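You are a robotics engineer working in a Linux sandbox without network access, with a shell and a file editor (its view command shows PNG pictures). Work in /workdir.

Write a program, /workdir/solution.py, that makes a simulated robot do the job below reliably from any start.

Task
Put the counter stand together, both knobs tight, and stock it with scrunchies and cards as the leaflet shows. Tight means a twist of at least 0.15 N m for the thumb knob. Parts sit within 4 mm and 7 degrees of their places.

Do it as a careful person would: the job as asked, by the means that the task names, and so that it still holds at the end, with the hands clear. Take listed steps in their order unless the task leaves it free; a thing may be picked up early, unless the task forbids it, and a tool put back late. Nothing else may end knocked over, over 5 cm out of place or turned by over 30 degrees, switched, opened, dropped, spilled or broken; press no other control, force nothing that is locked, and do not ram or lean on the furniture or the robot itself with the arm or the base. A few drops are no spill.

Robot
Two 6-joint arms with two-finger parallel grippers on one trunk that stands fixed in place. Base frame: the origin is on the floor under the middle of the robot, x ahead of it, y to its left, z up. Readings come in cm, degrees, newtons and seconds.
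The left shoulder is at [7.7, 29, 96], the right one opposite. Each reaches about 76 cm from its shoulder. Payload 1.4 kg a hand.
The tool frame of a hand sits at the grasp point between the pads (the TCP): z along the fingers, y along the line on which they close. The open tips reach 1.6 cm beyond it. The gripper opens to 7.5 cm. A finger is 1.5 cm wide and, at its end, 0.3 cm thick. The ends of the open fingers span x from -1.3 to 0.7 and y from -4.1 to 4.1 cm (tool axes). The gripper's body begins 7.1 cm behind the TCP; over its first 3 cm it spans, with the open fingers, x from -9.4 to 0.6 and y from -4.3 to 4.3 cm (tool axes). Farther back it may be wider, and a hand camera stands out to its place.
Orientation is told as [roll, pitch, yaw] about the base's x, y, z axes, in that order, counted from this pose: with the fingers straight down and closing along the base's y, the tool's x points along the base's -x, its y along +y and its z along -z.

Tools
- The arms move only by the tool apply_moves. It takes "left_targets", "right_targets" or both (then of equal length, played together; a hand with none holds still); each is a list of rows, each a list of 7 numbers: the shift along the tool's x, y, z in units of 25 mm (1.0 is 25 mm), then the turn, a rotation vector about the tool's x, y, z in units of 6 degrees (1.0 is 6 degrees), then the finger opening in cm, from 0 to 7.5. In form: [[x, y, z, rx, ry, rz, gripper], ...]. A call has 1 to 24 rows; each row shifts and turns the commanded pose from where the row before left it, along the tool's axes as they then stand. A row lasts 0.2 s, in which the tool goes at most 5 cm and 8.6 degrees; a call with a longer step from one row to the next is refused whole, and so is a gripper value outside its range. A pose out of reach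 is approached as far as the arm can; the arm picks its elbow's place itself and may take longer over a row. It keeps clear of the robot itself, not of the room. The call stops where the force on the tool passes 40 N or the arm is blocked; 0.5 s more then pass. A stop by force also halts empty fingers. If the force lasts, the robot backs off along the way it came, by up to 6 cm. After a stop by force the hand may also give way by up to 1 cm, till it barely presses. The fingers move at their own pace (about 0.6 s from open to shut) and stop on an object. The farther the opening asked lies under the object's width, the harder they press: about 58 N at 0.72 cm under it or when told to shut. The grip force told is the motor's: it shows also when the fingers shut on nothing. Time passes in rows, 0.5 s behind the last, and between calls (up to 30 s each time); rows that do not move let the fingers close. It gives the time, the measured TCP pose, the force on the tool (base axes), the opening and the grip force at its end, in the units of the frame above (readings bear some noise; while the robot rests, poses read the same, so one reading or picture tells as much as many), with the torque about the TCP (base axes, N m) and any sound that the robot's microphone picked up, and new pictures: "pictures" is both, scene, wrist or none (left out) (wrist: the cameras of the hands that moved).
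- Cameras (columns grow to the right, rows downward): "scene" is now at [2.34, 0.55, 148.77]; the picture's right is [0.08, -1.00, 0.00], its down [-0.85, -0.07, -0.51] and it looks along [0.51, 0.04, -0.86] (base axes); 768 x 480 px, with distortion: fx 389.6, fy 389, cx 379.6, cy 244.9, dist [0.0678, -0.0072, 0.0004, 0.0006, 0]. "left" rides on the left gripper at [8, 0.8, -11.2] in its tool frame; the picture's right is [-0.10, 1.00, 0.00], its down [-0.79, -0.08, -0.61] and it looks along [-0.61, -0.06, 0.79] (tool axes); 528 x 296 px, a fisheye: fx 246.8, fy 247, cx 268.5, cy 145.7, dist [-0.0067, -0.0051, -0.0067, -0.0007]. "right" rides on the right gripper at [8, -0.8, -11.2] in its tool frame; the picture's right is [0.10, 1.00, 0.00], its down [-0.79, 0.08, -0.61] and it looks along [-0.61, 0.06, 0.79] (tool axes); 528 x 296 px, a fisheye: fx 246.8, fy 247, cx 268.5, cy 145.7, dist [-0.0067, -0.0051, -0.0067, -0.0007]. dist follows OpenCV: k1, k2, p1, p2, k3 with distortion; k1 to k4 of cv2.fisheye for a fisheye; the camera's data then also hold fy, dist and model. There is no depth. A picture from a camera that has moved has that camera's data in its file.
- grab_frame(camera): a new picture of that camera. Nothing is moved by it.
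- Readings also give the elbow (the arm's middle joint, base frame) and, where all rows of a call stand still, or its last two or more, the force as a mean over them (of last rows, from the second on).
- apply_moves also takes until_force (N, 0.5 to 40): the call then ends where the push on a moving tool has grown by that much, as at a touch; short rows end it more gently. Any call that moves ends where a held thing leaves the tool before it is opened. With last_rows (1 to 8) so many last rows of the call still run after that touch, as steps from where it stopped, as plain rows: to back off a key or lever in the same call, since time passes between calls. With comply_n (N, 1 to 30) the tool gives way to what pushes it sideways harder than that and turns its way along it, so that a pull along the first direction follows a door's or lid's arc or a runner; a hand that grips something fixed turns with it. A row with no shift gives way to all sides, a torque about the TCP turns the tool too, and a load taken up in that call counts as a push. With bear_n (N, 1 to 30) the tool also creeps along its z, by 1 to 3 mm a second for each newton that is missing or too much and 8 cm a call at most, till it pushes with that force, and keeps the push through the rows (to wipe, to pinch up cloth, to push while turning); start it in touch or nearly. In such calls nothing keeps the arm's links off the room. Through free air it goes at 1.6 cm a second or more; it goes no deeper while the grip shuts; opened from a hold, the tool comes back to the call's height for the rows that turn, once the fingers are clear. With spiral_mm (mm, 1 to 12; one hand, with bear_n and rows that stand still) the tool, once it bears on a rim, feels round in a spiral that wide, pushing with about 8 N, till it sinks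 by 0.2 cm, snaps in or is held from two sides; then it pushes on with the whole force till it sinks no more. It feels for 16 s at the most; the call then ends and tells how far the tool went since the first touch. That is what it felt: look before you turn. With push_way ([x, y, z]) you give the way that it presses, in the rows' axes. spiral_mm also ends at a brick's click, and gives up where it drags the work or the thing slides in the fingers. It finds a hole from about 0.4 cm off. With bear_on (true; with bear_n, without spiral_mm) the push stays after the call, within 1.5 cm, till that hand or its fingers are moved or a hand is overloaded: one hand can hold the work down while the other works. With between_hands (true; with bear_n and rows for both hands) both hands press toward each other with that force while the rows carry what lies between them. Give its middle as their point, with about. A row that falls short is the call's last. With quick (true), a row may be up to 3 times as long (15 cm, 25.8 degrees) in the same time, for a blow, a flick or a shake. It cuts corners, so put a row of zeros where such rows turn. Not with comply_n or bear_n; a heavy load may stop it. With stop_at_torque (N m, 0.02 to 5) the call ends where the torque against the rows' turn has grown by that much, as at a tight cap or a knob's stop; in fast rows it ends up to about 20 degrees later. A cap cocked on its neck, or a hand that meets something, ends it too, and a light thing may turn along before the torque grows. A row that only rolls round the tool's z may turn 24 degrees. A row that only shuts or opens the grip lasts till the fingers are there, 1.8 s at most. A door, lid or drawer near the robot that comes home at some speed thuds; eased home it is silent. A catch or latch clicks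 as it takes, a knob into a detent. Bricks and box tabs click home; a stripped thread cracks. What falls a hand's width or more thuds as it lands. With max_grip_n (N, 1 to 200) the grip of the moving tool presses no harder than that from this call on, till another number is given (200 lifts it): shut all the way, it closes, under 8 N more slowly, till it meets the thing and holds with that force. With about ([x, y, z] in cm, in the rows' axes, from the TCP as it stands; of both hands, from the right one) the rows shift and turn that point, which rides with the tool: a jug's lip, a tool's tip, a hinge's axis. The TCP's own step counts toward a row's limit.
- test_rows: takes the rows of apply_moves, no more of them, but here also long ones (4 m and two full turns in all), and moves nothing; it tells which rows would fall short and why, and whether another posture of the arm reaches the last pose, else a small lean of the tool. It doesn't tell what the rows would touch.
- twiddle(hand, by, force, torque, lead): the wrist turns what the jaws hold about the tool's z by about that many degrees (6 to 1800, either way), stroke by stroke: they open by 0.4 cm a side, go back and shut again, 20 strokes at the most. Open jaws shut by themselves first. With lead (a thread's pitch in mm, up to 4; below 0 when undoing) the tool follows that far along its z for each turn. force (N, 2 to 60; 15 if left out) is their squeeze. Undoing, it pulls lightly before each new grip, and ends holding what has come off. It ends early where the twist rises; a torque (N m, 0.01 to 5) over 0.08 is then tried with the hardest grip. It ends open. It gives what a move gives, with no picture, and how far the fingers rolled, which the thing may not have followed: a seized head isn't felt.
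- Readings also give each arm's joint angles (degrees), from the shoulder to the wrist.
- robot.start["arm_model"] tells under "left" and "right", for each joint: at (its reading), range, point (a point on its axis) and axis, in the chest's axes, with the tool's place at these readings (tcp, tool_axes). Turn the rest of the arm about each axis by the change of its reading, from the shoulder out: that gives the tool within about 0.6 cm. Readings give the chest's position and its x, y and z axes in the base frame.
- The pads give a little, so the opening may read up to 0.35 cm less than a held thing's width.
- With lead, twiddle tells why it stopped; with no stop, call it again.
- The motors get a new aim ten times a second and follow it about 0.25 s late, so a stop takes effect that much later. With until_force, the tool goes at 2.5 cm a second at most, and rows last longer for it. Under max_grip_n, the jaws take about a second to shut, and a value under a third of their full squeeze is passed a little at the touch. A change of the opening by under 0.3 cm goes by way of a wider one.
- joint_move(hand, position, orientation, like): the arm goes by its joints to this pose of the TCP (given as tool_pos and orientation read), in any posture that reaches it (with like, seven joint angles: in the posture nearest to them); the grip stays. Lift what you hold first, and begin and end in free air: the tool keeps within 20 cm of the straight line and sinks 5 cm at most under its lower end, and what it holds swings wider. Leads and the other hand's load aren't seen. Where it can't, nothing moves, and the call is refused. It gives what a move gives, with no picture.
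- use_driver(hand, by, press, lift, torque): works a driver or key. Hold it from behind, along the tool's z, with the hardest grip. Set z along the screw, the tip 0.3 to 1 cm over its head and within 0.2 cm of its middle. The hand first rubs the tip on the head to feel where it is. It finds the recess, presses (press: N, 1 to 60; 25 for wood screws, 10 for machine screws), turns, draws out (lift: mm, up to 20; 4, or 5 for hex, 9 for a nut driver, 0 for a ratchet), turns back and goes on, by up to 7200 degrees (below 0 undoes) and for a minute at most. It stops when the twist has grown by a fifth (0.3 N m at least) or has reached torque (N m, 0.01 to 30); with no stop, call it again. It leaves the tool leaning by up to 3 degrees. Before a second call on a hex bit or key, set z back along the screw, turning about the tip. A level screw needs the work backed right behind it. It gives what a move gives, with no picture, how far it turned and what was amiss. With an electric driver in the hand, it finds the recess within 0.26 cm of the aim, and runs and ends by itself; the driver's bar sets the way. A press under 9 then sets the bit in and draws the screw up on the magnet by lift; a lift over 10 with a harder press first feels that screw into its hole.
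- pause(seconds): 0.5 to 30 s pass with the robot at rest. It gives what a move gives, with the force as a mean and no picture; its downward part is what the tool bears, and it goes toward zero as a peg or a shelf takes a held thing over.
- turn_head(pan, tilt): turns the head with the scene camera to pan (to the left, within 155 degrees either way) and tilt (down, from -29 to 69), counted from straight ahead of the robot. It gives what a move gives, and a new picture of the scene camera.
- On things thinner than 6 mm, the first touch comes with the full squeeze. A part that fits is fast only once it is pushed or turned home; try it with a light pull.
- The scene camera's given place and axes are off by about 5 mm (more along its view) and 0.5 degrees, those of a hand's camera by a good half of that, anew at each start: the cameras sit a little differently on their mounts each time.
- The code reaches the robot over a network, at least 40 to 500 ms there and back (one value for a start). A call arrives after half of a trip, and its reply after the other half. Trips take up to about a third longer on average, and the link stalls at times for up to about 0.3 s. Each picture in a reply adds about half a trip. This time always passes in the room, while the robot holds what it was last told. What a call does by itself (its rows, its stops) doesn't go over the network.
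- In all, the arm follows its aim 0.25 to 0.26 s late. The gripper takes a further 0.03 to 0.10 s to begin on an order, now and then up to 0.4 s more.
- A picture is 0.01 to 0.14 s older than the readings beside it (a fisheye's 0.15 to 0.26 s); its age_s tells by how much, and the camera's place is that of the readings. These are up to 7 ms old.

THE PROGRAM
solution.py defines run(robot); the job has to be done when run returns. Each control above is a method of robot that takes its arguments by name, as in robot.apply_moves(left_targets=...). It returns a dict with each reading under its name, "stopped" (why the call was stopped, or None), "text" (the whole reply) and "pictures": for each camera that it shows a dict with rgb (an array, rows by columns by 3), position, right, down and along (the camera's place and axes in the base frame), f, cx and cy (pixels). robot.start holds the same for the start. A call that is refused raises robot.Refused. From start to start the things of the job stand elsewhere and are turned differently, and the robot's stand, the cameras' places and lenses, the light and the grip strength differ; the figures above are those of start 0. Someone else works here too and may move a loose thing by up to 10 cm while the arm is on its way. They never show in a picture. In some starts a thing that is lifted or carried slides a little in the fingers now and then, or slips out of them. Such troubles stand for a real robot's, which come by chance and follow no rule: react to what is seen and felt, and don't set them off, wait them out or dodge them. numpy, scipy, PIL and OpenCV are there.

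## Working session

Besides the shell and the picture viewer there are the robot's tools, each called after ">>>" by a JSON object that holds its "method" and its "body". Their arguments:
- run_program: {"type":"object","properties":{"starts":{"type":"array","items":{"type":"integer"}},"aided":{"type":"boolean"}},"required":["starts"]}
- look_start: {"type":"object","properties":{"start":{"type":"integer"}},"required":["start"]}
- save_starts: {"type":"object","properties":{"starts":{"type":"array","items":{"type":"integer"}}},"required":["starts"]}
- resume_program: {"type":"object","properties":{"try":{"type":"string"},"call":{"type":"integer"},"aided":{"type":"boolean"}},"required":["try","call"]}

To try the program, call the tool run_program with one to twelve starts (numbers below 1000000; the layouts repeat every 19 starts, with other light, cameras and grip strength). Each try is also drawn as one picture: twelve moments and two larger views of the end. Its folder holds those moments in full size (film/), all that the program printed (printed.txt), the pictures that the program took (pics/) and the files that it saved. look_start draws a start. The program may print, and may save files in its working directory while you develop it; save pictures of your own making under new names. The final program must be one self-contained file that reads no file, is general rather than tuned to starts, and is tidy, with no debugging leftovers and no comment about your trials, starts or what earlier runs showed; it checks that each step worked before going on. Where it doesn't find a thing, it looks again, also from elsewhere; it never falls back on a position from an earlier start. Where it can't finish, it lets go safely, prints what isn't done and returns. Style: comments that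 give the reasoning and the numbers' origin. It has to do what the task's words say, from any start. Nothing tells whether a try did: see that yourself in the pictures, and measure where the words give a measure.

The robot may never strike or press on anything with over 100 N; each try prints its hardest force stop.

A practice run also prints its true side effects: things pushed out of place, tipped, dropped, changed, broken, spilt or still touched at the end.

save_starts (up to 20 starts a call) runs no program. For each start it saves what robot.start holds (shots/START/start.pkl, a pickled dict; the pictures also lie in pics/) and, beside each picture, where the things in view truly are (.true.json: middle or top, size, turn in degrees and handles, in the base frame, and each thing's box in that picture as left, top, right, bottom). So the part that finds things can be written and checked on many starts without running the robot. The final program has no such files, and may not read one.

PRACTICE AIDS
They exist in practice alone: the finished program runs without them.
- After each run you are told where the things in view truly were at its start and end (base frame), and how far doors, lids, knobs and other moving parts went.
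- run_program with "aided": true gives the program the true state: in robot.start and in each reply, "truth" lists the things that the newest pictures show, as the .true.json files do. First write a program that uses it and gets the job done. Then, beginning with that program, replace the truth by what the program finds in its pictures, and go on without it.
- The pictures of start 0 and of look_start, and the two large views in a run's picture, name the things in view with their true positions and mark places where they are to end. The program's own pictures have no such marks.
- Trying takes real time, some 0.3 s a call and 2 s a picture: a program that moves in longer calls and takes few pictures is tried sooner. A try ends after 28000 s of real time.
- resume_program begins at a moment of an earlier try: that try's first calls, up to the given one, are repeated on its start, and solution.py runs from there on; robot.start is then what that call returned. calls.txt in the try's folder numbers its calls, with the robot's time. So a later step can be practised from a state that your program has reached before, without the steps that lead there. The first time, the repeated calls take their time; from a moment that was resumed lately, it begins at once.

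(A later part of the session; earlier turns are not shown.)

```bash
cd /workdir/dev; cat p30_parts.py p40_world.py
```

```text
# ---------------------------------------------------------------- the kit
# Sizes are measured on pictures of the parts. A part's origin is the middle of its
# underside as it stands in the finished stand, x to the back, y to the left, z up.

TABLE = 74.0
PLINTH_TOP, SOCKET_DEPTH = 2.6, 1.8
UPRIGHT_LENGTH, STUD_TIP, POST_LENGTH = 14.8, 17.2, 8.8
STUD = STUD_TIP - UPRIGHT_LENGTH
RAIL_TOP, RIDGE_TOP, SLOT_FLOOR = 1.6, 2.7, 1.7
HOOK_TIP, HOOK_HEIGHT = -6.6, 0.8
CARD_HEIGHT, CARD_HOLE = 8.5, 6.45
SQUARE_SOCKET, ROUND_SOCKET = (2.8, 11.5), (-1.8, 17.6)  # those on the left; the right ones mirror them

# From the leaflet: which hook takes which card, and the scrunchies on the left (1) and
# the right (-1) post from the bottom up.
HOOKS = {"red": 7.8, "orange": 2.6, "green": -2.6, "blue": -7.8}
STACKS = {1: ("purple", "pink", "white"), -1: ("teal", "yellow", "white")}

# The rack that the cards come in; they lean back 3 degrees in their slots.
CARD_SLOTS = [shift(x, y, 0.6) @ turn(EY, 3) for x in (-7.75, -1.15) for y in (-4.2, 4.2)]
HEADER_SLOT = shift(7.55, 0, 0.6) @ turn(EY, 3)


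def rectangle(xs, ys, z=0.0):
    return [(xs[0], ys[0], z), (xs[1], ys[0], z), (xs[1], ys[1], z), (xs[0], ys[1], z)]


def plinth_shape(colour):
    shape = box(colour, (-5.5, 5.5), (-21, 21), (0, PLINTH_TOP))
    for side in (-1, 1):
        shape += mark("dark", ring(1.15, PLINTH_TOP, 4) + (SQUARE_SOCKET[0], side * SQUARE_SOCKET[1], 0))
        shape += mark("dark", ring(0.81, PLINTH_TOP) + (ROUND_SOCKET[0], side * ROUND_SOCKET[1], 0))
    return shape


def upright_shape(colour):
    return (box(colour, (-0.77, 0.77), (-0.77, 0.77), (0, UPRIGHT_LENGTH))
            + turned("any", (0.28, UPRIGHT_LENGTH), (0.28, STUD_TIP)))


def rail_shape(colour):
    shape = box(colour, (-1.19, 1.19), (-13.08, 13.08), (0, RAIL_TOP))
    shape += box(colour, (-0.6, 0.6), (-7.3, 7.3), (1, RIDGE_TOP))
    for side in (-1, 1):
        shape += mark("dark", ring(0.35, RAIL_TOP, 12) + (0, side * SQUARE_SOCKET[1], 0))
    for label, y in HOOKS.items():
        shape += mark(label, rectangle((-1.25, -0.78), (y - 1.39, y + 1.39), RAIL_TOP))
        shape += box(None, (HOOK_TIP, -1.2), (y - 0.2, y + 0.2), (HOOK_HEIGHT - 0.2, HOOK_HEIGHT + 0.2))
    return shape


def knob_shape(colour):
    return turned(colour, (1.23, 0.6), (1.23, 1.75), (1.12, 1.9)) + turned(colour, (0.6, 0), (0.6, 0.7))


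def card_shape(colour):
    print_on = shift(x=-0.1) @ turn(EY, -90)  # x of this frame runs up the card's front
    face = mark("any", ring(0.5) + (CARD_HOLE, 0, 0)) + mark("any", rectangle((0.3, 5.5), (-1.95, 1.95)))
    return box(colour, (-0.1, 0.1), (-2.2, 2.2), (0, CARD_HEIGHT)) + face.placed(print_on)


def rest(tip_over=0, lift=0.0):
    """A way to lie on the table: tipped over backwards by so many degrees."""
    return shift(z=lift) @ turn(EY, tip_over)


# For each kind: its shape from its colour, and its ways to lie.
KINDS = {
    "plinth": (plinth_shape, [rest()]),
    "rack": (lambda colour: box(colour, (-10.38, 10.38), (-7.95, 7.95), (0, 1.8)), [rest()]),
    "rail": (rail_shape, [rest()]),
    "upright": (upright_shape, [rest(90, 0.8)]),
    "post": (lambda colour: turned(colour, (0.79, 0), (0.79, 8.25), (0.5, 8.7)), [rest(), rest(90, 0.8)]),
    "scrunchie": (lambda colour: turned(colour, (2.2, 0), (2.7, 0.45), (2.7, 0.95), (2.2, 1.4)), [rest()]),
    "knob": (knob_shape, [rest(), rest(90, 1.2)]),
    "header": (lambda colour: box(colour, (-0.1, 0.1), (-7, 7), (0, 6)), [rest(90, 0.1)]),
    "card": (card_shape, [rest(90, 0.2)]),
}


# ---------------------------------------------------------------- what is where
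# One Kalman filter holds the poses of all things together with the errors of the arms
# and cameras. Every outline that is fitted in any picture improves them all, so the
# arms calibrate themselves, and two cameras on one part give its pose in depth too.

class Filter:
    def __init__(self):
        self.nodes = []
        self.doubt = np.zeros((240, 240))

    def enrol(self, node, doubt):
        """Gives a node six places in the state, and returns them."""
        slot = slice(6 * len(self.nodes), 6 * len(self.nodes) + 6)
        self.nodes.append((node, slot))
        self.doubt[slot, slot] = doubt
        return slot

    def observe(self, view, node, shape, cover, rough=0.0, jolt=0.0):
        """Fits the node's shape in the view and, if it is there, learns from that.

        `jolt` is the covariance of a move that the node may have made unnoticed.
        """
        view.at, guess = view.camera.at, node.at
        rates = node.rates() - twist_map(inv(view.at) @ guess) @ view.camera.rates()
        # Blur and shading shift a whole outline by some tenths of a millimetre.
        size = norm(np.ptp(shape.corners(), axis=0))
        bias = 0.001 * norm(guess[:3, 3] - view.at[:3, 3]) + rough / 3
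        doubt = rates @ self.doubt @ rates.T + jolt + spread(bias, 1.5 * bias / size / DEG)
        fit = Fit(view, shape, guess, doubt, cover, rough)
        away = twist_to(guess, fit.at)
        fit.surprise = away @ fit.stiffness @ away
        fit.good = fit.due > 5 and fit.match > 0.5 and fit.surprise < 30
        if fit.good:
            node.loosen(jolt)
            gain = self.doubt @ rates.T @ fit.stiffness
            self.doubt -= gain @ (doubt - fit.doubt) @ gain.T
            self.doubt = (self.doubt + self.doubt.T) / 2
            for each, slot in self.nodes:
                each.nudge(gain[slot] @ away)
            view.at = view.camera.at
        return fit


class Node:
    """A frame of uncertain pose `local` on a parent frame, or in the room."""

    def __init__(self, belief, parent, local, doubt):
        self.belief, self.parent, self.local = belief, parent, local
        self.slot = belief.enrol(self, doubt)

    @property
    def at(self):
        return self.parent.at @ self.local if self.parent else self.local

    def rates(self):
        """The frame's twist for a unit change of each number of the state."""
        out = twist_map(self.local) @ self.parent.rates() if self.parent else np.zeros((6, len(self.belief.doubt)))
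        out[:, self.slot] += np.eye(6)
        return out

    def nudge(self, twist):
        self.local = moved(self.local, twist)

    def loosen(self, doubt, keep=1.0):
        self.belief.doubt[self.slot] *= keep
        self.belief.doubt[:, self.slot] *= keep
        self.belief.doubt[self.slot, self.slot] += doubt

    def attach(self, parent, local, doubt):
        self.parent, self.local = parent, local
        self.loosen(doubt, keep=0.0)


class Numbers:
    """Six plain unknowns of the filter."""

    def __init__(self, belief, values, deviations):
        self.values = np.array(values, float)
        self.slot = belief.enrol(self, np.diag(np.square(deviations)))

    def nudge(self, change):
        self.values += change


def level_spread(at, cm, degrees, up=0.02, tilt=0.1):
    """Covariance for a pose that may slide and turn on a level surface."""
    axes = twist_map(pose(axes=at[:3, :3]))
    return axes @ spread((cm, cm, up), (tilt, tilt, degrees)) @ axes.T


class Thing(Node):
    """A part. Its state is "lost", "loose" (on the table or in the rack), "held" or "home"."""

    def __init__(self, belief, kind, colour):
        super().__init__(belief, None, np.eye(4), spread(0, 0))
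        self.kind, self.colour, self.state = kind, colour, "lost"
        self.shape, self.rests = KINDS[kind][0](colour), KINDS[kind][1]
        self.middle = self.shape.solids[0][1].min(0) + np.ptp(self.shape.solids[0][1], axis=0) / 2
        self.rough = 0.2 if kind == "scrunchie" else 0.0
        self.round = kind in ("post", "scrunchie", "knob")
        skin = np.r_[self.shape.corners(), self.shape.pieces[:, 0]]
        self.skin = skin[np.unique(np.rint(skin / 1.5), axis=0, return_index=True)[1]]

    def __str__(self):
        return f"{self.colour} {self.kind}"

    @property
    def centre(self):
        return put(self.at, self.middle)

    def sliding(self, at, cm, degrees, up=0.02, tilt=0.1):
        """level_spread about the thing's middle; a round thing's spin does not matter."""
        back = twist_map(shift(*-self.middle))
        doubt = back @ level_spread(at, cm, degrees, up, tilt) @ back.T
        if self.round:
            doubt[5] = doubt[:, 5] = 0
        return doubt + spread(0, 0)

    def jolt(self, cm, degrees):
        """Covariance of a move that the thing is free to make."""
        if self.state == "held":  # it slides and swings in the plane of the pads
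            doubt = twist_map(self.local) @ spread((cm, 0.02, cm), (0.3, degrees, 0.3)) @ twist_map(self.local).T
        elif self.parent:
            doubt = spread(cm / 2, degrees)
        else:
            return self.sliding(self.at, cm, degrees)
        if self.round:
            doubt[5] = doubt[:, 5] = 0
        return doubt + spread(0, 0)


class Plan:
    """A view laid flat on the table, CELL cm to a cell, to search for things from scratch."""

    CELL = 0.4
    GRID = np.dstack(np.meshgrid(np.arange(12, 88, CELL), np.arange(-76, 86, CELL)))

    def __init__(self, view, cover, table):
        self.view, self.cover = view, cover
        self.on_table = table.gap(np.insert(self.GRID, 2, TABLE, 2).reshape(-1, 3)).reshape(self.GRID.shape[:2]) < -1.5
        self.unknown = view.hidden.copy()
        coarse = np.dstack(np.meshgrid(*(np.arange(0.5, n, 2) for n in view.hidden.shape[::-1])))
        eye = view.at[:3, 3]
        ground = view.on_level(coarse, TABLE + 0.3)
        covered = np.zeros(coarse.shape[:2], np.uint8)
        rays = unit(ground - eye)
        for planes, corners in cover.solids:
            towards = unit(corners.mean(0) - eye)
            near = rays @ towards >= (unit(corners - eye) @ towards).min()
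            covered[near] |= Shape(solids=[(planes, corners)]).entry(eye, ground[near]) < 1
        self.unknown |= cv2.dilate(cv2.resize(covered, self.unknown.shape[::-1]), disc(1))
        self.levels = {}

    def flat(self, image, height):
        if height not in self.levels:
            self.levels[height] = self.view.project(np.insert(self.GRID, 2, TABLE + height, 2))
        # The top of a tall thing may show in front of a thing that is already known.
        unsure = np.maximum(0.35, 0.8 * image * (height > 3))
        return sample(np.where(self.unknown, unsure, image), self.levels[height])

    def candidates(self, thing, lying, count):
        """Poses at which the thing's footprint is of its colour and the rim round it is not."""
        corners = put(lying, thing.shape.solids[0][1])
        middle, top = put(lying, thing.middle) * (1, 1, 0), corners[:, 2].max()
        # What shows the colour at all heights of the thing is its footprint, free of parallax.
        image = self.view.colour(thing.colour)
        if thing.kind in ("rack", "card"):
            image = (image + 1 - self.view.colour("table")) / 2
        heights = (0.4, 0.6) if thing.rough else (0.6, 1.0) if thing.colour == "white" else (0.1, 0.5, 0.85)
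        print_ = np.min([self.flat(image, round(top * part, 1)) for part in heights], 0)
        radius = int(norm((corners - middle)[:, :2]).max() / self.CELL) + 5
        yaws = [0] if thing.round and lying[2, 2] > 0.5 else range(-90, 90, 5)
        scores = []
        for yaw in yaws:
            outline = put(turn(EZ, yaw), corners - middle)[:, :2] / self.CELL + radius
            inner = np.zeros((2 * radius + 1,) * 2, np.float32)
            cv2.fillConvexPoly(inner, cv2.convexHull(np.rint(outline * 16).astype(np.int32)), 1, shift=4)
            rim = cv2.dilate(inner, disc(3)) - cv2.dilate(inner, disc(1))
            if thing.rough:  # a ring: its hole counts as rim
                cv2.circle(inner, (radius, radius), 3, 0, -1)
                cv2.circle(rim, (radius, radius), 2, 4, -1)
            inner = cv2.GaussianBlur(inner, (3, 3), 0) ** 4
            scores.append(cv2.filter2D(print_, -1, inner / inner.sum() - rim / rim.sum()))
        best = np.max(scores, 0) * self.on_table
        for _ in range(count):
            cell = np.unravel_index(best.argmax(), best.shape)
            if best[cell] < 0.33:
                return
            yaw = yaws[np.argmax([score[cell] for score in scores])]
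            for flip in (0,) if len(yaws) == 1 or thing.kind == "rack" else (0, 180):
                yield best[cell], shift(*self.GRID[cell], TABLE) @ turn(EZ, yaw + flip) @ shift(*-middle) @ lying
            best[norm(self.GRID - self.GRID[cell]) < max(3, radius * self.CELL / 2)] = 0

    def find(self, thing):
        """The best fit of the thing anywhere on the table, or None."""
        found = []
        for rank, lying in enumerate(thing.rests):
            for score, guess in self.candidates(thing, lying, 3):
                fit = Fit(self.view, thing.shape, guess, thing.sliding(guess, 0.6, 2), self.cover, thing.rough)
                if fit.match > 0.5 and fit.due > 5:
                    found.append((score + fit.match + 0.3 * (end_evidence(self.view, thing, fit.at) - rank), fit))
        return max(found, key=lambda pair: pair[0])[1] if found else None


def end_evidence(view, thing, at):
    """How much the marks that tell a thing's ends apart speak for this pose, from 0 to 1."""
    def look(image, points):
        return sample(image, view.project(put(at, points))[None])[0]

    if thing.kind == "upright":  # the stud is darker than what lies beside it
        light = look(view.light, [(0, y, z) for y in (0, -0.9, 0.9) for z in (15.9, 16.3, 16.7)])
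        return np.clip((light[3:].mean() - light[:3].mean()) / 0.3, 0, 1)
    if thing.kind == "rail":
        return np.mean([look(view.colour(label), [(-1.1, y + dy, RAIL_TOP) for dy in (-0.6, 0, 0.6)]).max()
                        for label, y in HOOKS.items()])
    if thing.kind == "plinth":
        return look(view.colour("dark"), [(x, side * y, PLINTH_TOP) for x, y in (SQUARE_SOCKET, ROUND_SOCKET)
                                          for side in (-1, 1)]).mean()
    return 0.0


def largest_patch(mask):
    _, labels, stats, _ = cv2.connectedComponentsWithStats(mask.astype(np.uint8))
    return labels == 1 + stats[1:, 4].argmax() if len(stats) > 1 else labels > 0


def find_table(view):
    """The space over the table top, and the wall that runs close along its left edge."""
    green = cv2.morphologyEx((view.colour("table") > 0.7).astype(np.uint8), cv2.MORPH_OPEN, disc(2))
    points = view.on_level(np.argwhere(largest_patch(green))[::3, ::-1], TABLE)
    bounds = {yaw: np.percentile(put(turn(EZ, -yaw), points), [0.2, 99.8], axis=0).T for yaw in range(-12, 13)}
    yaw = min(bounds, key=lambda yaw: np.ptp(bounds[yaw][0]))
    xs, ys = bounds[yaw][0] - (0, 4), bounds[yaw][1]  # the strip along the back wall is out of reach anyway
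    return [box(None, *sides, (0, 200)).placed(turn(EZ, yaw)) for sides in ((xs, ys), ((-50, 150), (ys[1], 200)))]


def find_leaflet(view, table):
    """A solid round the leaflet: the widest pale patch on the table, leaning back from its foot."""
    plan = Plan(view, Shape(), table)
    pale = (view.light > view.table_light - 0.1) & (norm(view.chroma - np.float32((0.21, 0.06))) < 0.11)
    pale = cv2.morphologyEx((plan.flat(pale.astype(np.float32), 0) > 0.5).astype(np.uint8), cv2.MORPH_CLOSE, disc(2))
    points = plan.GRID[largest_patch(pale * plan.on_table)]
    foot = cv2.convexHull(points[points[:, 0] < points[:, 0].min() + 12].astype(np.float32))[:, 0]
    foot = cv2.approxPolyDP(foot, 0.5, True)[:, 0]
    # It is 28 cm high and leans back by more than 12 cm.
    return solid(None, [(x + back, y, TABLE + up) for x, y in foot for back, up in ((0, 0), (12, 28), (20, 0))])
```

```bash
cd /workdir/dev; cat p50_arm.py
```

```text
# ---------------------------------------------------------------- the arms
# The chain of robot.start["arm_model"], brought to a posture with the upper arm upright
# and the rest level: each joint's place on the link before it, and its axis.
LINKS = (((0, 0, 0), 2), ((2, 0, 0), 1), ((0, 0, 26.4), 1), ((24.5, 0, 6), 1), ((7.4, 0, 0), 2), ((0, 0, 0), 0))
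FLANGE = shift(16.63, 0, -4.4) @ turn(EY, 90)
LIMITS = np.array([[-120, -60, -66, -88, -88, -118], [120, 118, 76, 88, 88, 118]]) * DEG
MASSES = ((1, 1.3, (0, 0, 13)), (2, 1.0, (12, 0, 5)), (3, 0.45, (6, 0, 4)), (5, 1.1, (6, 0, -0.3)))  # link, kg, where
FRICTION = np.array([0.25, 0.72, 0.52, 0.42, 0.42, 0.37]) * DEG  # how far each joint trails its command
BACKLASH = np.array([0.16, 0.05, 0.01, 0.04, 0.05, 0.03]) * DEG  # and how far the link trails the reading
DROOP = np.array([0, -0.15, -0.15, 0, 0, 0]) * DEG  # makes up for the weight that the motors leave uncarried
STIFFNESS = np.array([80, 80, 80, 10, 10, 10])  # N m per radian
WIDE = 7.5

# One finger with its pad in the plane y = 0, fitted to its outline in the hand cameras.
WAIST = [(0.4, 0, -0.37), (0.4, 0.66, -0.37), (-2.07, 0, -0.37), (-2.07, 0.4, -0.37)]
FINGER = [WAIST + [(0.4, 0, 1.55), (0.4, 0.3, 1.55), (-0.7, 0, 1.55), (-0.7, 0.1, 1.55)],
          WAIST + [(0.4, 0.3, -4.07), (0.4, 2.35, -4.07), (-4.55, 0.1, -4.07), (-4.55, 1.5, -4.07)]]
KNUCKLE = [(x, y, z) for x, z in ((0.6, -3.8), (-4.6, -3.8), (0.6, -7.2), (-9.4, -7.2), (-9.4, -5.8)) for y in (0, 2.9)]
FINGERS = {side: sum((solid("black", np.multiply(part, (1, side, 1))) for part in FINGER),
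                     solid(None, np.multiply(KNUCKLE, (1, side, 1)))) for side in (-1, 1)}
PALM = (box(None, (-9.4, 0.8), (-4.6, 4.6), (-10, -5.9)) + box(None, (-7.6, -1.2), (-3.2, 3.2), (-20, -10))
        + box(None, (-1, 9.8), (-2, 2), (-13.3, -10.2)))
LIMBS = {1: box(None, (-4.5, 4.5), (-5, 5), (-11, 31)), 2: box(None, (-4, 28), (-4.5, 4.5), (0, 10)),
         3: box(None, (-3.5, 11), (-4.5, 4.5), (-3.5, 9))}
DECK = box(None, (-8, 17.2), (-44, 44), (79.5, 84.6)) + box(None, (-6, 6), (-7, 7), (84, 155))

# The same as balls (x, y, z, radius), to keep the moving arm clear of things.
FINGER_BALLS = np.array([(-0.15, 0.15, 1.15, 0.42), (-0.15, 0.3, 0.2, 0.55), (-1.1, 0.25, 0.1, 0.5),
                         (-0.4, 0.65, -1.4, 0.8), (-2.1, 0.55, -1.5, 0.7), (-0.7, 1.2, -3.4, 1.2),
                         (-3.1, 1.0, -3.5, 1.1)] + [(x, 1.4, -6, 1.4) for x in (-0.7, -3.2, -5.7, -8.1)])
PALM_BALLS = np.array([(x, y, -8.3, 1.5) for x in (-0.7, -4.4, -8.1) for y in (-3, 0, 3)]
                      + [(-4.4, 0, -11.5, 3.2), (-4.4, 0, -16.6, 3.6), (8.3, -0.6, -11.7, 1.6),
                         (8.3, 0.6, -11.7, 1.6), (5, 0, -11.9, 1.3), (2, 0, -12, 1.3)])
LIMB_BALLS = {2: np.array([(0, 0, 0, 5.5), (8, 0, 6, 4), (16, 0, 6, 4), (24.5, 0, 6, 4.5)]),
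              3: np.array([(7.4, 0, 5.5, 3.8), (3.5, 0, 3, 3.5)])}


class Trouble(Exception):
    """A step did not go as planned; whoever catches this looks again and starts it over."""


def tool_axes(yaw, tilt=0.0, roll=0.0):
    """Fingers down, then swung `tilt` away from the camera's side, which faces heading `yaw`."""
    return turn(EZ, yaw) @ turn(EY, 180 - tilt) @ turn(EZ, roll)


def between(start, end, count):
    """Poses along a straight line, without the first."""
    twist = twist_to(start, end)
    return np.array([moved(start, twist * (i + 1) / count) for i in range(count)])


class Linkage:
    """An arm's kinematics and their errors: each joint has an offset and sags under its load."""

    def __init__(self, belief, sign):
        self.belief, self.base = belief, shift(6, 30 * sign, 96)
        self.lean = self.base @ turn(EY, -0.9) @ inv(self.base)
        self.offsets = Numbers(belief, np.array([0, 0.4, 0, 0.5, 0, 0]) * DEG,
                               np.array([0.75, 0.5, 0.9, 3.2, 1.7, 1.8]) * DEG)
        self.sag = Numbers(belief, np.array([0, 0.04, 0, 0.4, 0.75, 0]) * DEG,
                           np.array([0.01, 0.02, 0.12, 0.2, 0.2, 0.01]) * DEG)
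        self.read, self.slack = np.zeros(6), np.zeros(6)

    def frames(self, joints):
        """Poses of the six links and the tool, for one posture or an array of them."""
        out, at = [], self.base
        for (offset, axis), value in zip(LINKS, np.moveaxis(joints, -1, 0)):
            step = np.tile(pose(offset), np.shape(value) + (1, 1))
            a, b = (axis + 1) % 3, (axis + 2) % 3
            step[..., a, a] = step[..., b, b] = np.cos(value)
            step[..., b, a], step[..., a, b] = np.sin(value), -np.sin(value)
            at = at @ step
            out.append(at)
        return out + [at @ FLANGE]

    def solve(self, tools):
        """Joint angles for tool poses, elbow up; NaN where out of reach."""
        wrist = inv(self.base) @ tools @ inv(FLANGE)
        x, y, z = np.moveaxis(wrist[..., :3, 3], -1, 0)
        swing = np.arctan2(y, x)
        cos, sin = np.cos(swing)[..., None], np.sin(swing)[..., None]
        outward, sideways = cos * wrist[..., 0, :] + sin * wrist[..., 1, :], cos * wrist[..., 1, :] - sin * wrist[..., 0, :]
        pitch = np.arctan2(-wrist[..., 2, 0], outward[..., 0])
        out, up = np.hypot(x, y) - 2 - 7.4 * np.cos(pitch), z + 7.4 * np.sin(pitch)
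        upper, fore, span = 26.4, np.hypot(24.5, 6), np.hypot(out, up)
        span = np.where((span > 8) & (span < upper + fore - 0.35), span, np.nan)
        shoulder = np.arctan2(out, up) - np.arccos((upper ** 2 + span ** 2 - fore ** 2) / (2 * upper * span))
        slope = np.arctan2(upper * np.cos(shoulder) - up, out - upper * np.sin(shoulder)) + np.arctan2(6, 24.5)
        return np.stack([swing, shoulder, slope - shoulder, pitch - slope, np.arcsin(np.clip(sideways[..., 0], -1, 1)),
                         np.arctan2(-sideways[..., 2], sideways[..., 1])], -1)

    def loads(self, joints):
        """Gravity's torque on each joint, N m."""
        frames = self.frames(joints)
        out = np.zeros(np.shape(joints))
        for link, mass, where in MASSES:
            place = frames[link] @ np.r_[where, 1]
            for j in range(1, link + 1):
                lever, axis = place - frames[j][..., 3], frames[j][..., LINKS[j][1]]
                out[..., j] += 0.098 * mass * (lever[..., 0] * axis[..., 1] - lever[..., 1] * axis[..., 0])
        return out

    def error(self, joints):
        return self.offsets.values + self.sag.values * self.loads(joints)

    @property
    def at(self):
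        return self.lean @ self.frames(self.read + self.error(self.read) + self.slack)[-1]

    def motion(self, joints):
        """The tool's twist for a unit turn of each joint."""
        frames = self.frames(joints)
        return np.transpose([twist_map(inv(frame) @ frames[-1])[:, 3 + axis] for frame, (_, axis) in zip(frames, LINKS)])

    def rates(self):
        motion = self.motion(self.read + self.error(self.read))
        out = np.zeros((6, len(self.belief.doubt)))
        out[:, self.offsets.slot], out[:, self.sag.slot] = motion, motion * self.loads(self.read)
        return out


class Arm:
    """Moves one hand. Poses are where the fingers truly are; joints are as the motors read them."""

    def __init__(self, rig, side):
        self.rig, self.side, self.sign = rig, side, 1 if side == "left" else -1
        self.linkage = Linkage(rig.belief, self.sign)
        self.mount = Node(rig.belief, self.linkage, np.eye(4), spread(0.4, 0.4))
        self.tool = Node(rig.belief, self.mount, np.eye(4), self.PLAY)
        self.load, self.hold = None, None
        self.note(rig.robot.start)
        self.aim, self.opening = self.reading, WIDE
        self.goal, self.lead, self.trim = self.linkage.read, np.zeros(6), np.zeros(6)
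        self.stale = np.inf
        self.bracket = inv(self.reading) @ View(rig.robot.start["pictures"][side]).at
        self.camera = Node(rig.belief, self.tool, self.bracket, spread(0.28, 0.28))

    PLAY = spread(0.07, 0.16)  # what the calibration leaves unexplained from posture to posture

    def note(self, reply):
        """Takes in the readings of a reply."""
        if self.side + "_tool_pos" in reply:
            self.width = reply[self.side + "_gripper_width"]
            self.force = np.array(reply[self.side + "_contact_force"])
            self.torque = np.array(reply[self.side + "_ft_torque"])
            axes = Rotation.from_euler("xyz", reply[self.side + "_orientation"], degrees=True).as_matrix()
            joints = np.delete(reply[self.side + "_joint angles"], 2) - np.array([0, 0, 90, 0, 90, 0])
            self.read(pose(reply[self.side + "_tool_pos"], axes) @ tool_axes(0),
                      joints * [-self.sign, 1, 1, 1, self.sign, -self.sign] * DEG, 1.0)

    def read(self, reading, joints, trust):
        """Joint angles and the tool's pose are both told rounded; together they are finer."""
        scale = np.repeat([0.1, 1.0], 3)
        rates = scale[:, None] * self.linkage.motion(joints)
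        miss = scale * twist_to(self.linkage.frames(joints)[-1], reading)
        joints = joints + np.linalg.solve(rates.T @ rates + trust * np.eye(6), rates.T @ miss)
        keep = np.exp(-abs(joints - self.linkage.read).sum() / (30 * DEG))
        self.reading, self.linkage.read = reading, joints
        self.tool.local = moved(np.eye(4), keep * twist_to(np.eye(4), self.tool.local))
        self.tool.loosen((1 - keep ** 2) * self.PLAY, keep)

    @property
    def at(self):
        return self.tool.at

    def joints_for(self, tools):
        joints = self.linkage.solve(inv(self.linkage.lean) @ tools @ inv(self.mount.local @ self.tool.local))
        return joints - self.linkage.error(joints)

    def leeway(self, joints):
        """Degrees to the nearest joint limit; negative if out of reach. Straightening the elbow gains little."""
        room = np.minimum((joints - LIMITS[0]) * (1, 1, 0.2, 1, 1, 1) - (0, 0, 0.6 * DEG, 0, 0, 0), LIMITS[1] - joints)
        return np.nan_to_num(room.min(-1) / DEG, nan=-99)

    def fingers(self):
        return sum((FINGERS[side].placed(shift(y=side * self.width / 2)) for side in (-1, 1)), PALM)

    def body(self):
        frames = self.linkage.frames(self.linkage.read)
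        return sum((limb.bulk(frames[link]) for link, limb in LIMBS.items()), self.fingers().bulk(self.at))

    def balls(self, joints, opening, load=None):
        """Middles, for each of some postures, and radii of the balls of hand and forearm and a load's points."""
        frames = self.linkage.lean @ self.linkage.frames(joints + self.linkage.error(joints))
        hand = [PALM_BALLS] + [(FINGER_BALLS + (0, opening / 2, 0, 0)) * (1, side, 1, 1) for side in (-1, 1)]
        if load is not None:
            hand.append(np.c_[load, np.zeros(len(load))])
        groups = [(frames[-1] @ self.mount.local, np.concatenate(hand))]
        groups += [(frames[link], balls) for link, balls in LIMB_BALLS.items()]
        return (np.concatenate([balls[:, :3] @ at[:, :3, :3].transpose(0, 2, 1) + at[:, None, :3, 3]
                                for at, balls in groups], 1), np.concatenate([balls[:, 3] for _, balls in groups]))

    def clearance(self, joints, obstacles, opening, load=None):
        """The least gap to obstacles, the table and the arm's own base, for each of some postures."""
        points, radii = self.balls(joints, opening, load)
        points = points.reshape(-1, 3)
        gaps = np.minimum(obstacles.near(points, 8).gap(points), points[:, 2] - TABLE)
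        gaps = np.minimum(gaps, np.maximum(norm(points[:, :2] - self.linkage.base[:2, 3]) - 8, points[:, 2] - 102))
        return (gaps.reshape(len(joints), -1) - radii).min(1)

    def apart(self, joints, others=None):
        """The least gap to the other arm, for each of some postures of this one or of both."""
        other = self.rig.other(self)
        mine, radii = self.balls(joints, WIDE, self.carried())
        its, its_radii = other.balls(other.linkage.read[None] if others is None else others, WIDE, other.carried())
        return (norm(mine[:, :, None] - its[:, None]) - radii[:, None] - its_radii).min((1, 2))

    def rows(self, aims):
        """Rows for apply_moves that lead through commanded poses."""
        rows = []
        for aim in aims:
            twist = twist_to(self.aim, aim)
            count = int(max(norm(twist[:3]) / 4.8, norm(twist[3:]) / (8.3 * DEG))) + 1
            for step in between(self.aim, aim, count):
                twist, self.aim = twist_to(self.aim, step), step
                rows.append([*(twist[:3] / 2.5).round(5).tolist(), *(twist[3:] / (6 * DEG)).round(5).tolist(),
                             float(self.opening)])
        self.stale += len(rows)
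        return rows

    def lose_aim(self):
        """The robot has moved its command itself; the reading is the best guess of it."""
        self.aim, self.stale = self.reading, np.inf
        self.goal, self.lead = self.linkage.read, np.zeros(6)

    def steps(self, commands):
        """Rows for commanded joint angles."""
        joints = self.linkage.read
        for command in commands:
            step = np.clip(joints, command - FRICTION, command + FRICTION) - joints
            joints, self.linkage.slack = joints + step, np.clip(self.linkage.slack - step, -BACKLASH, BACKLASH)
        return self.rows(self.linkage.frames(np.clip(commands, *LIMITS))[-1])

    def leading(self, postures):
        """Commands for postures, each joint led by the friction that holds it back."""
        commands = []
        for joints in postures:
            self.lead = np.clip(self.lead + 4 * (joints - self.goal), -FRICTION, FRICTION)
            self.goal = joints
            commands.append(joints + self.lead + self.trim)
        return commands + commands[-1:]  # a still row lets the arm catch up

    def play(self, commands, **options):
        return self.rig.move({self: self.steps(commands)}, **options)

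    def follow(self, postures, **options):
        return self.play(self.leading(postures), **options)

    def reach(self, tools):
        joints = self.joints_for(tools)
        if self.leeway(joints).min() < -1:
            raise Trouble(f"the {self.side} arm does not reach")
        return joints

    def line(self, target, step=1.0, **options):
        """Moves the tool straight to a pose, `step` cm a row."""
        twist = twist_to(self.at, target)
        count = int(max(norm(twist[:3]), norm(twist[3:]) / (4 * DEG)) / step) + 1
        return self.follow(self.reach(between(self.at, target, count)), **options)

    def home_in(self, target, back=EZ, within=0.1, about=np.zeros(3), tries=3):
        """Brings a point of the tool exactly to its place, coming from the side `back`.

        The joints stick and then jump by some millimetres, so nudging does not converge.
        The same short run-up, repeated with the last miss taken off, does.
        """
        goal = self.reach(target)
        run_up = self.reach(pose(back) @ target) - goal
        way = np.where(run_up < 0, 1, -1)
        goal = goal + way * BACKLASH
        run_up = -way * (2 * FRICTION + np.maximum(abs(run_up), 0.35 * DEG))
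        for _ in range(tries):
            self.goal, self.lead = goal, way * FRICTION
            self.play([goal + self.lead + self.trim + part * run_up for part in (1, 1, 0.55, 0.28, 0.1, 0, 0)])
            miss = put(target, about) - put(self.at, about)
            if norm(np.cross(miss, unit(back))).max() < within and norm(miss).max() < within + 0.15:
                return
            self.trim = np.clip(self.trim + 0.75 * (goal - self.linkage.read), -3.5 * FRICTION, 3.5 * FRICTION)

    def peck(self, target, about, depth, offsets=(0, 0.06, -0.06)):
        """Takes points of the tool straight down through their places. Tells whether they sank in.

        Only the three middle joints move in that, so a stroke strays in their plane alone.
        It is rehearsed to just above the place, and then made at a few offsets in that plane.
        """
        self.take_aim()
        self.home_in(shift(z=0.8) @ target, within=0.05, about=about, tries=5)
        still, out, shifted = self.goal, np.array([np.cos(self.goal[0]), np.sin(self.goal[0]), 0]), target

        def stroke(offset, end):
            heights = np.r_[1.2, 1.2, np.arange(1.0, end - 0.01, -0.2)]
            postures = self.reach(np.array([pose(offset * out + height * EZ) @ shifted for height in heights]))
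            self.follow(np.where([0, 1, 1, 1, 0, 0], postures, still))
            return np.reshape(put(self.at, about) - put(target, about), (-1, 3))

        for _ in range(3):
            miss = stroke(0, 0.2).mean(0) - 0.2 * EZ
            dbg('  rehearsed', miss, miss @ out, np.cross(out, miss)[2])
            shifted = pose(-0.7 * (miss @ out * out + miss[2] * EZ)) @ shifted
            if abs(miss @ out) < 0.05:
                break
        for offset in offsets:
            ends = stroke(offset, -depth)
            dbg('  pecked', offset, ends.ravel())
            if ends[:, 2].max() < -0.45 * depth:
                return True
        return False

    def press(self, tools, forces, about=np.zeros(3), led=False):
        """Goes through poses, a row each, pushing at a point of the tool with forces in N.

        The joints are springs, so a push is a command beyond the pose. Each joint is wound
        up by its own share; a plain step downward would swing the soft wrist aside.
        """
        postures = self.reach(np.array(tools))
        wind = []
        for joints, tool, force in zip(postures, tools, np.broadcast_to(forces, (len(tools), 3))):
            torques = force @ (twist_map(pose(about, tool[:3, :3].T)) @ self.linkage.motion(joints))[:3] / 100
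            wind.append(torques / STIFFNESS)
        if led:
            return self.play(np.add(self.leading(postures)[:-1], wind))
        self.goal, self.lead = postures[-1], np.zeros(6)
        return self.play(postures + DROOP + wind)

    def grip(self, opening, **options):
        self.opening = opening
        return self.rig.move({self: self.rows([self.aim])}, **options)

    def take_aim(self):
        """Rows are steps from a command that is never told; a joint move sets it outright.

        The command also creeps by some tenths of a millimetre in a hundred rows.
        """
        if self.stale > 100:
            angles = Rotation.from_matrix((self.reading @ inv(tool_axes(0)))[:3, :3]).as_euler("xyz", degrees=True)
            aim, goal = self.reading, self.linkage.read
            try:
                reply = self.rig.call("joint_move", hand=self.side, position=aim[:3, 3].tolist(), orientation=angles.tolist())
            except self.rig.robot.Refused:
                return
            self.aim, self.goal, self.lead, self.stale = aim, goal, np.zeros(6), np.inf if reply["stopped"] else 0

    def carried(self):
        return put(self.load.local, self.load.skin) if self.load else None

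    def route(self, goal, obstacles):
        """Corner postures of a free way: straight if possible, else arched, else by chance."""
        start, load, opening = self.linkage.read, self.carried(), max(self.width, self.opening)
        ends = self.clearance(np.array([start, goal]), obstacles, opening, load) - 0.15
        tools = self.linkage.frames(np.array([start, goal]))[-1]

        def free(a, b, margin):
            joints = np.linspace(a, b, int(abs(b - a) @ (50, 50, 40, 25, 20, 12) / 2) + 2)
            # Near either end, as much room as there is at that end will do.
            need = np.min([ends[i] + abs(joints - end).sum(1) * 4 for i, end in enumerate((start, goal))], 0)
            return (self.clearance(joints, obstacles, opening, load) >= np.minimum(need, margin)).all()

        if free(start, goal, 1.8):
            return [goal]
        random = np.random.default_rng(1)
        trees = [[start]], [[goal]]
        for attempt in range(800):
            end, margin = attempt % 2, 1.8 - 0.4 * (attempt // 200)
            if attempt % 200 < 80:
                jog = random.normal(size=3) * (attempt % 200 // 8) * (0.6, 0.6, 0) + (0, 0, 3 + attempt % 8 * 2.5)
                corner, way = self.linkage.solve(pose(jog) @ tools[end]), trees[end][0]
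            else:
                way = trees[end][random.integers(len(trees[end]))]
                corner = way[-1] + random.normal(size=6) * 20 * DEG
            corner = np.clip(corner, LIMITS[0] + 3 * DEG, LIMITS[1] - 3 * DEG)
            if np.isnan(corner).any() or not free(way[-1], corner, margin):
                continue
            trees[end].append(way + [corner])
            for other in sorted(trees[1 - end], key=lambda other: len(other) + abs(other[-1] - corner).sum())[:3]:
                if free(corner, other[-1], margin):
                    corners = way + [corner] + other[::-1]
                    return (corners[::-1] if end else corners)[1:]
        raise Trouble(f"no free way for the {self.side} arm")

    def travel(self, target, opening=None):
        """Goes to a pose round whatever is in the way."""
        self.opening = self.opening if opening is None else opening
        goal = self.reach(target)
        if self.apart(goal[None])[0] < 4:
            self.rig.park(self.rig.other(self))
        self.take_aim()
        self.trim = 0.4 * self.trim + 0.6 * DROOP
        postures = [self.linkage.read]
        for corner in self.route(goal, self.rig.obstacles(self)):
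            fine = np.linspace(postures[-1], corner, 13)
            tools = self.linkage.frames(fine)[-1]
            steps = np.array([twist_to(a, b) for a, b in zip(tools, tools[1:])])
            rows = int(12 * max(norm(steps[:, :3]).max() / 4, norm(steps[:, 3:]).max() / (7.6 * DEG))) + 1
            postures += list(np.linspace(postures[-1], corner, rows + 1)[1:])
        # A half-length last row keeps the arm from overshooting.
        reply = self.follow(postures[1:-1] + [0.25 * postures[-2] + 0.75 * goal, goal])
        if reply["stopped"] or norm(self.at[:3, 3] - target[:3, 3]) > 2.5:
            raise Trouble(f"the {self.side} arm stopped on its way: {reply['stopped']}")
```

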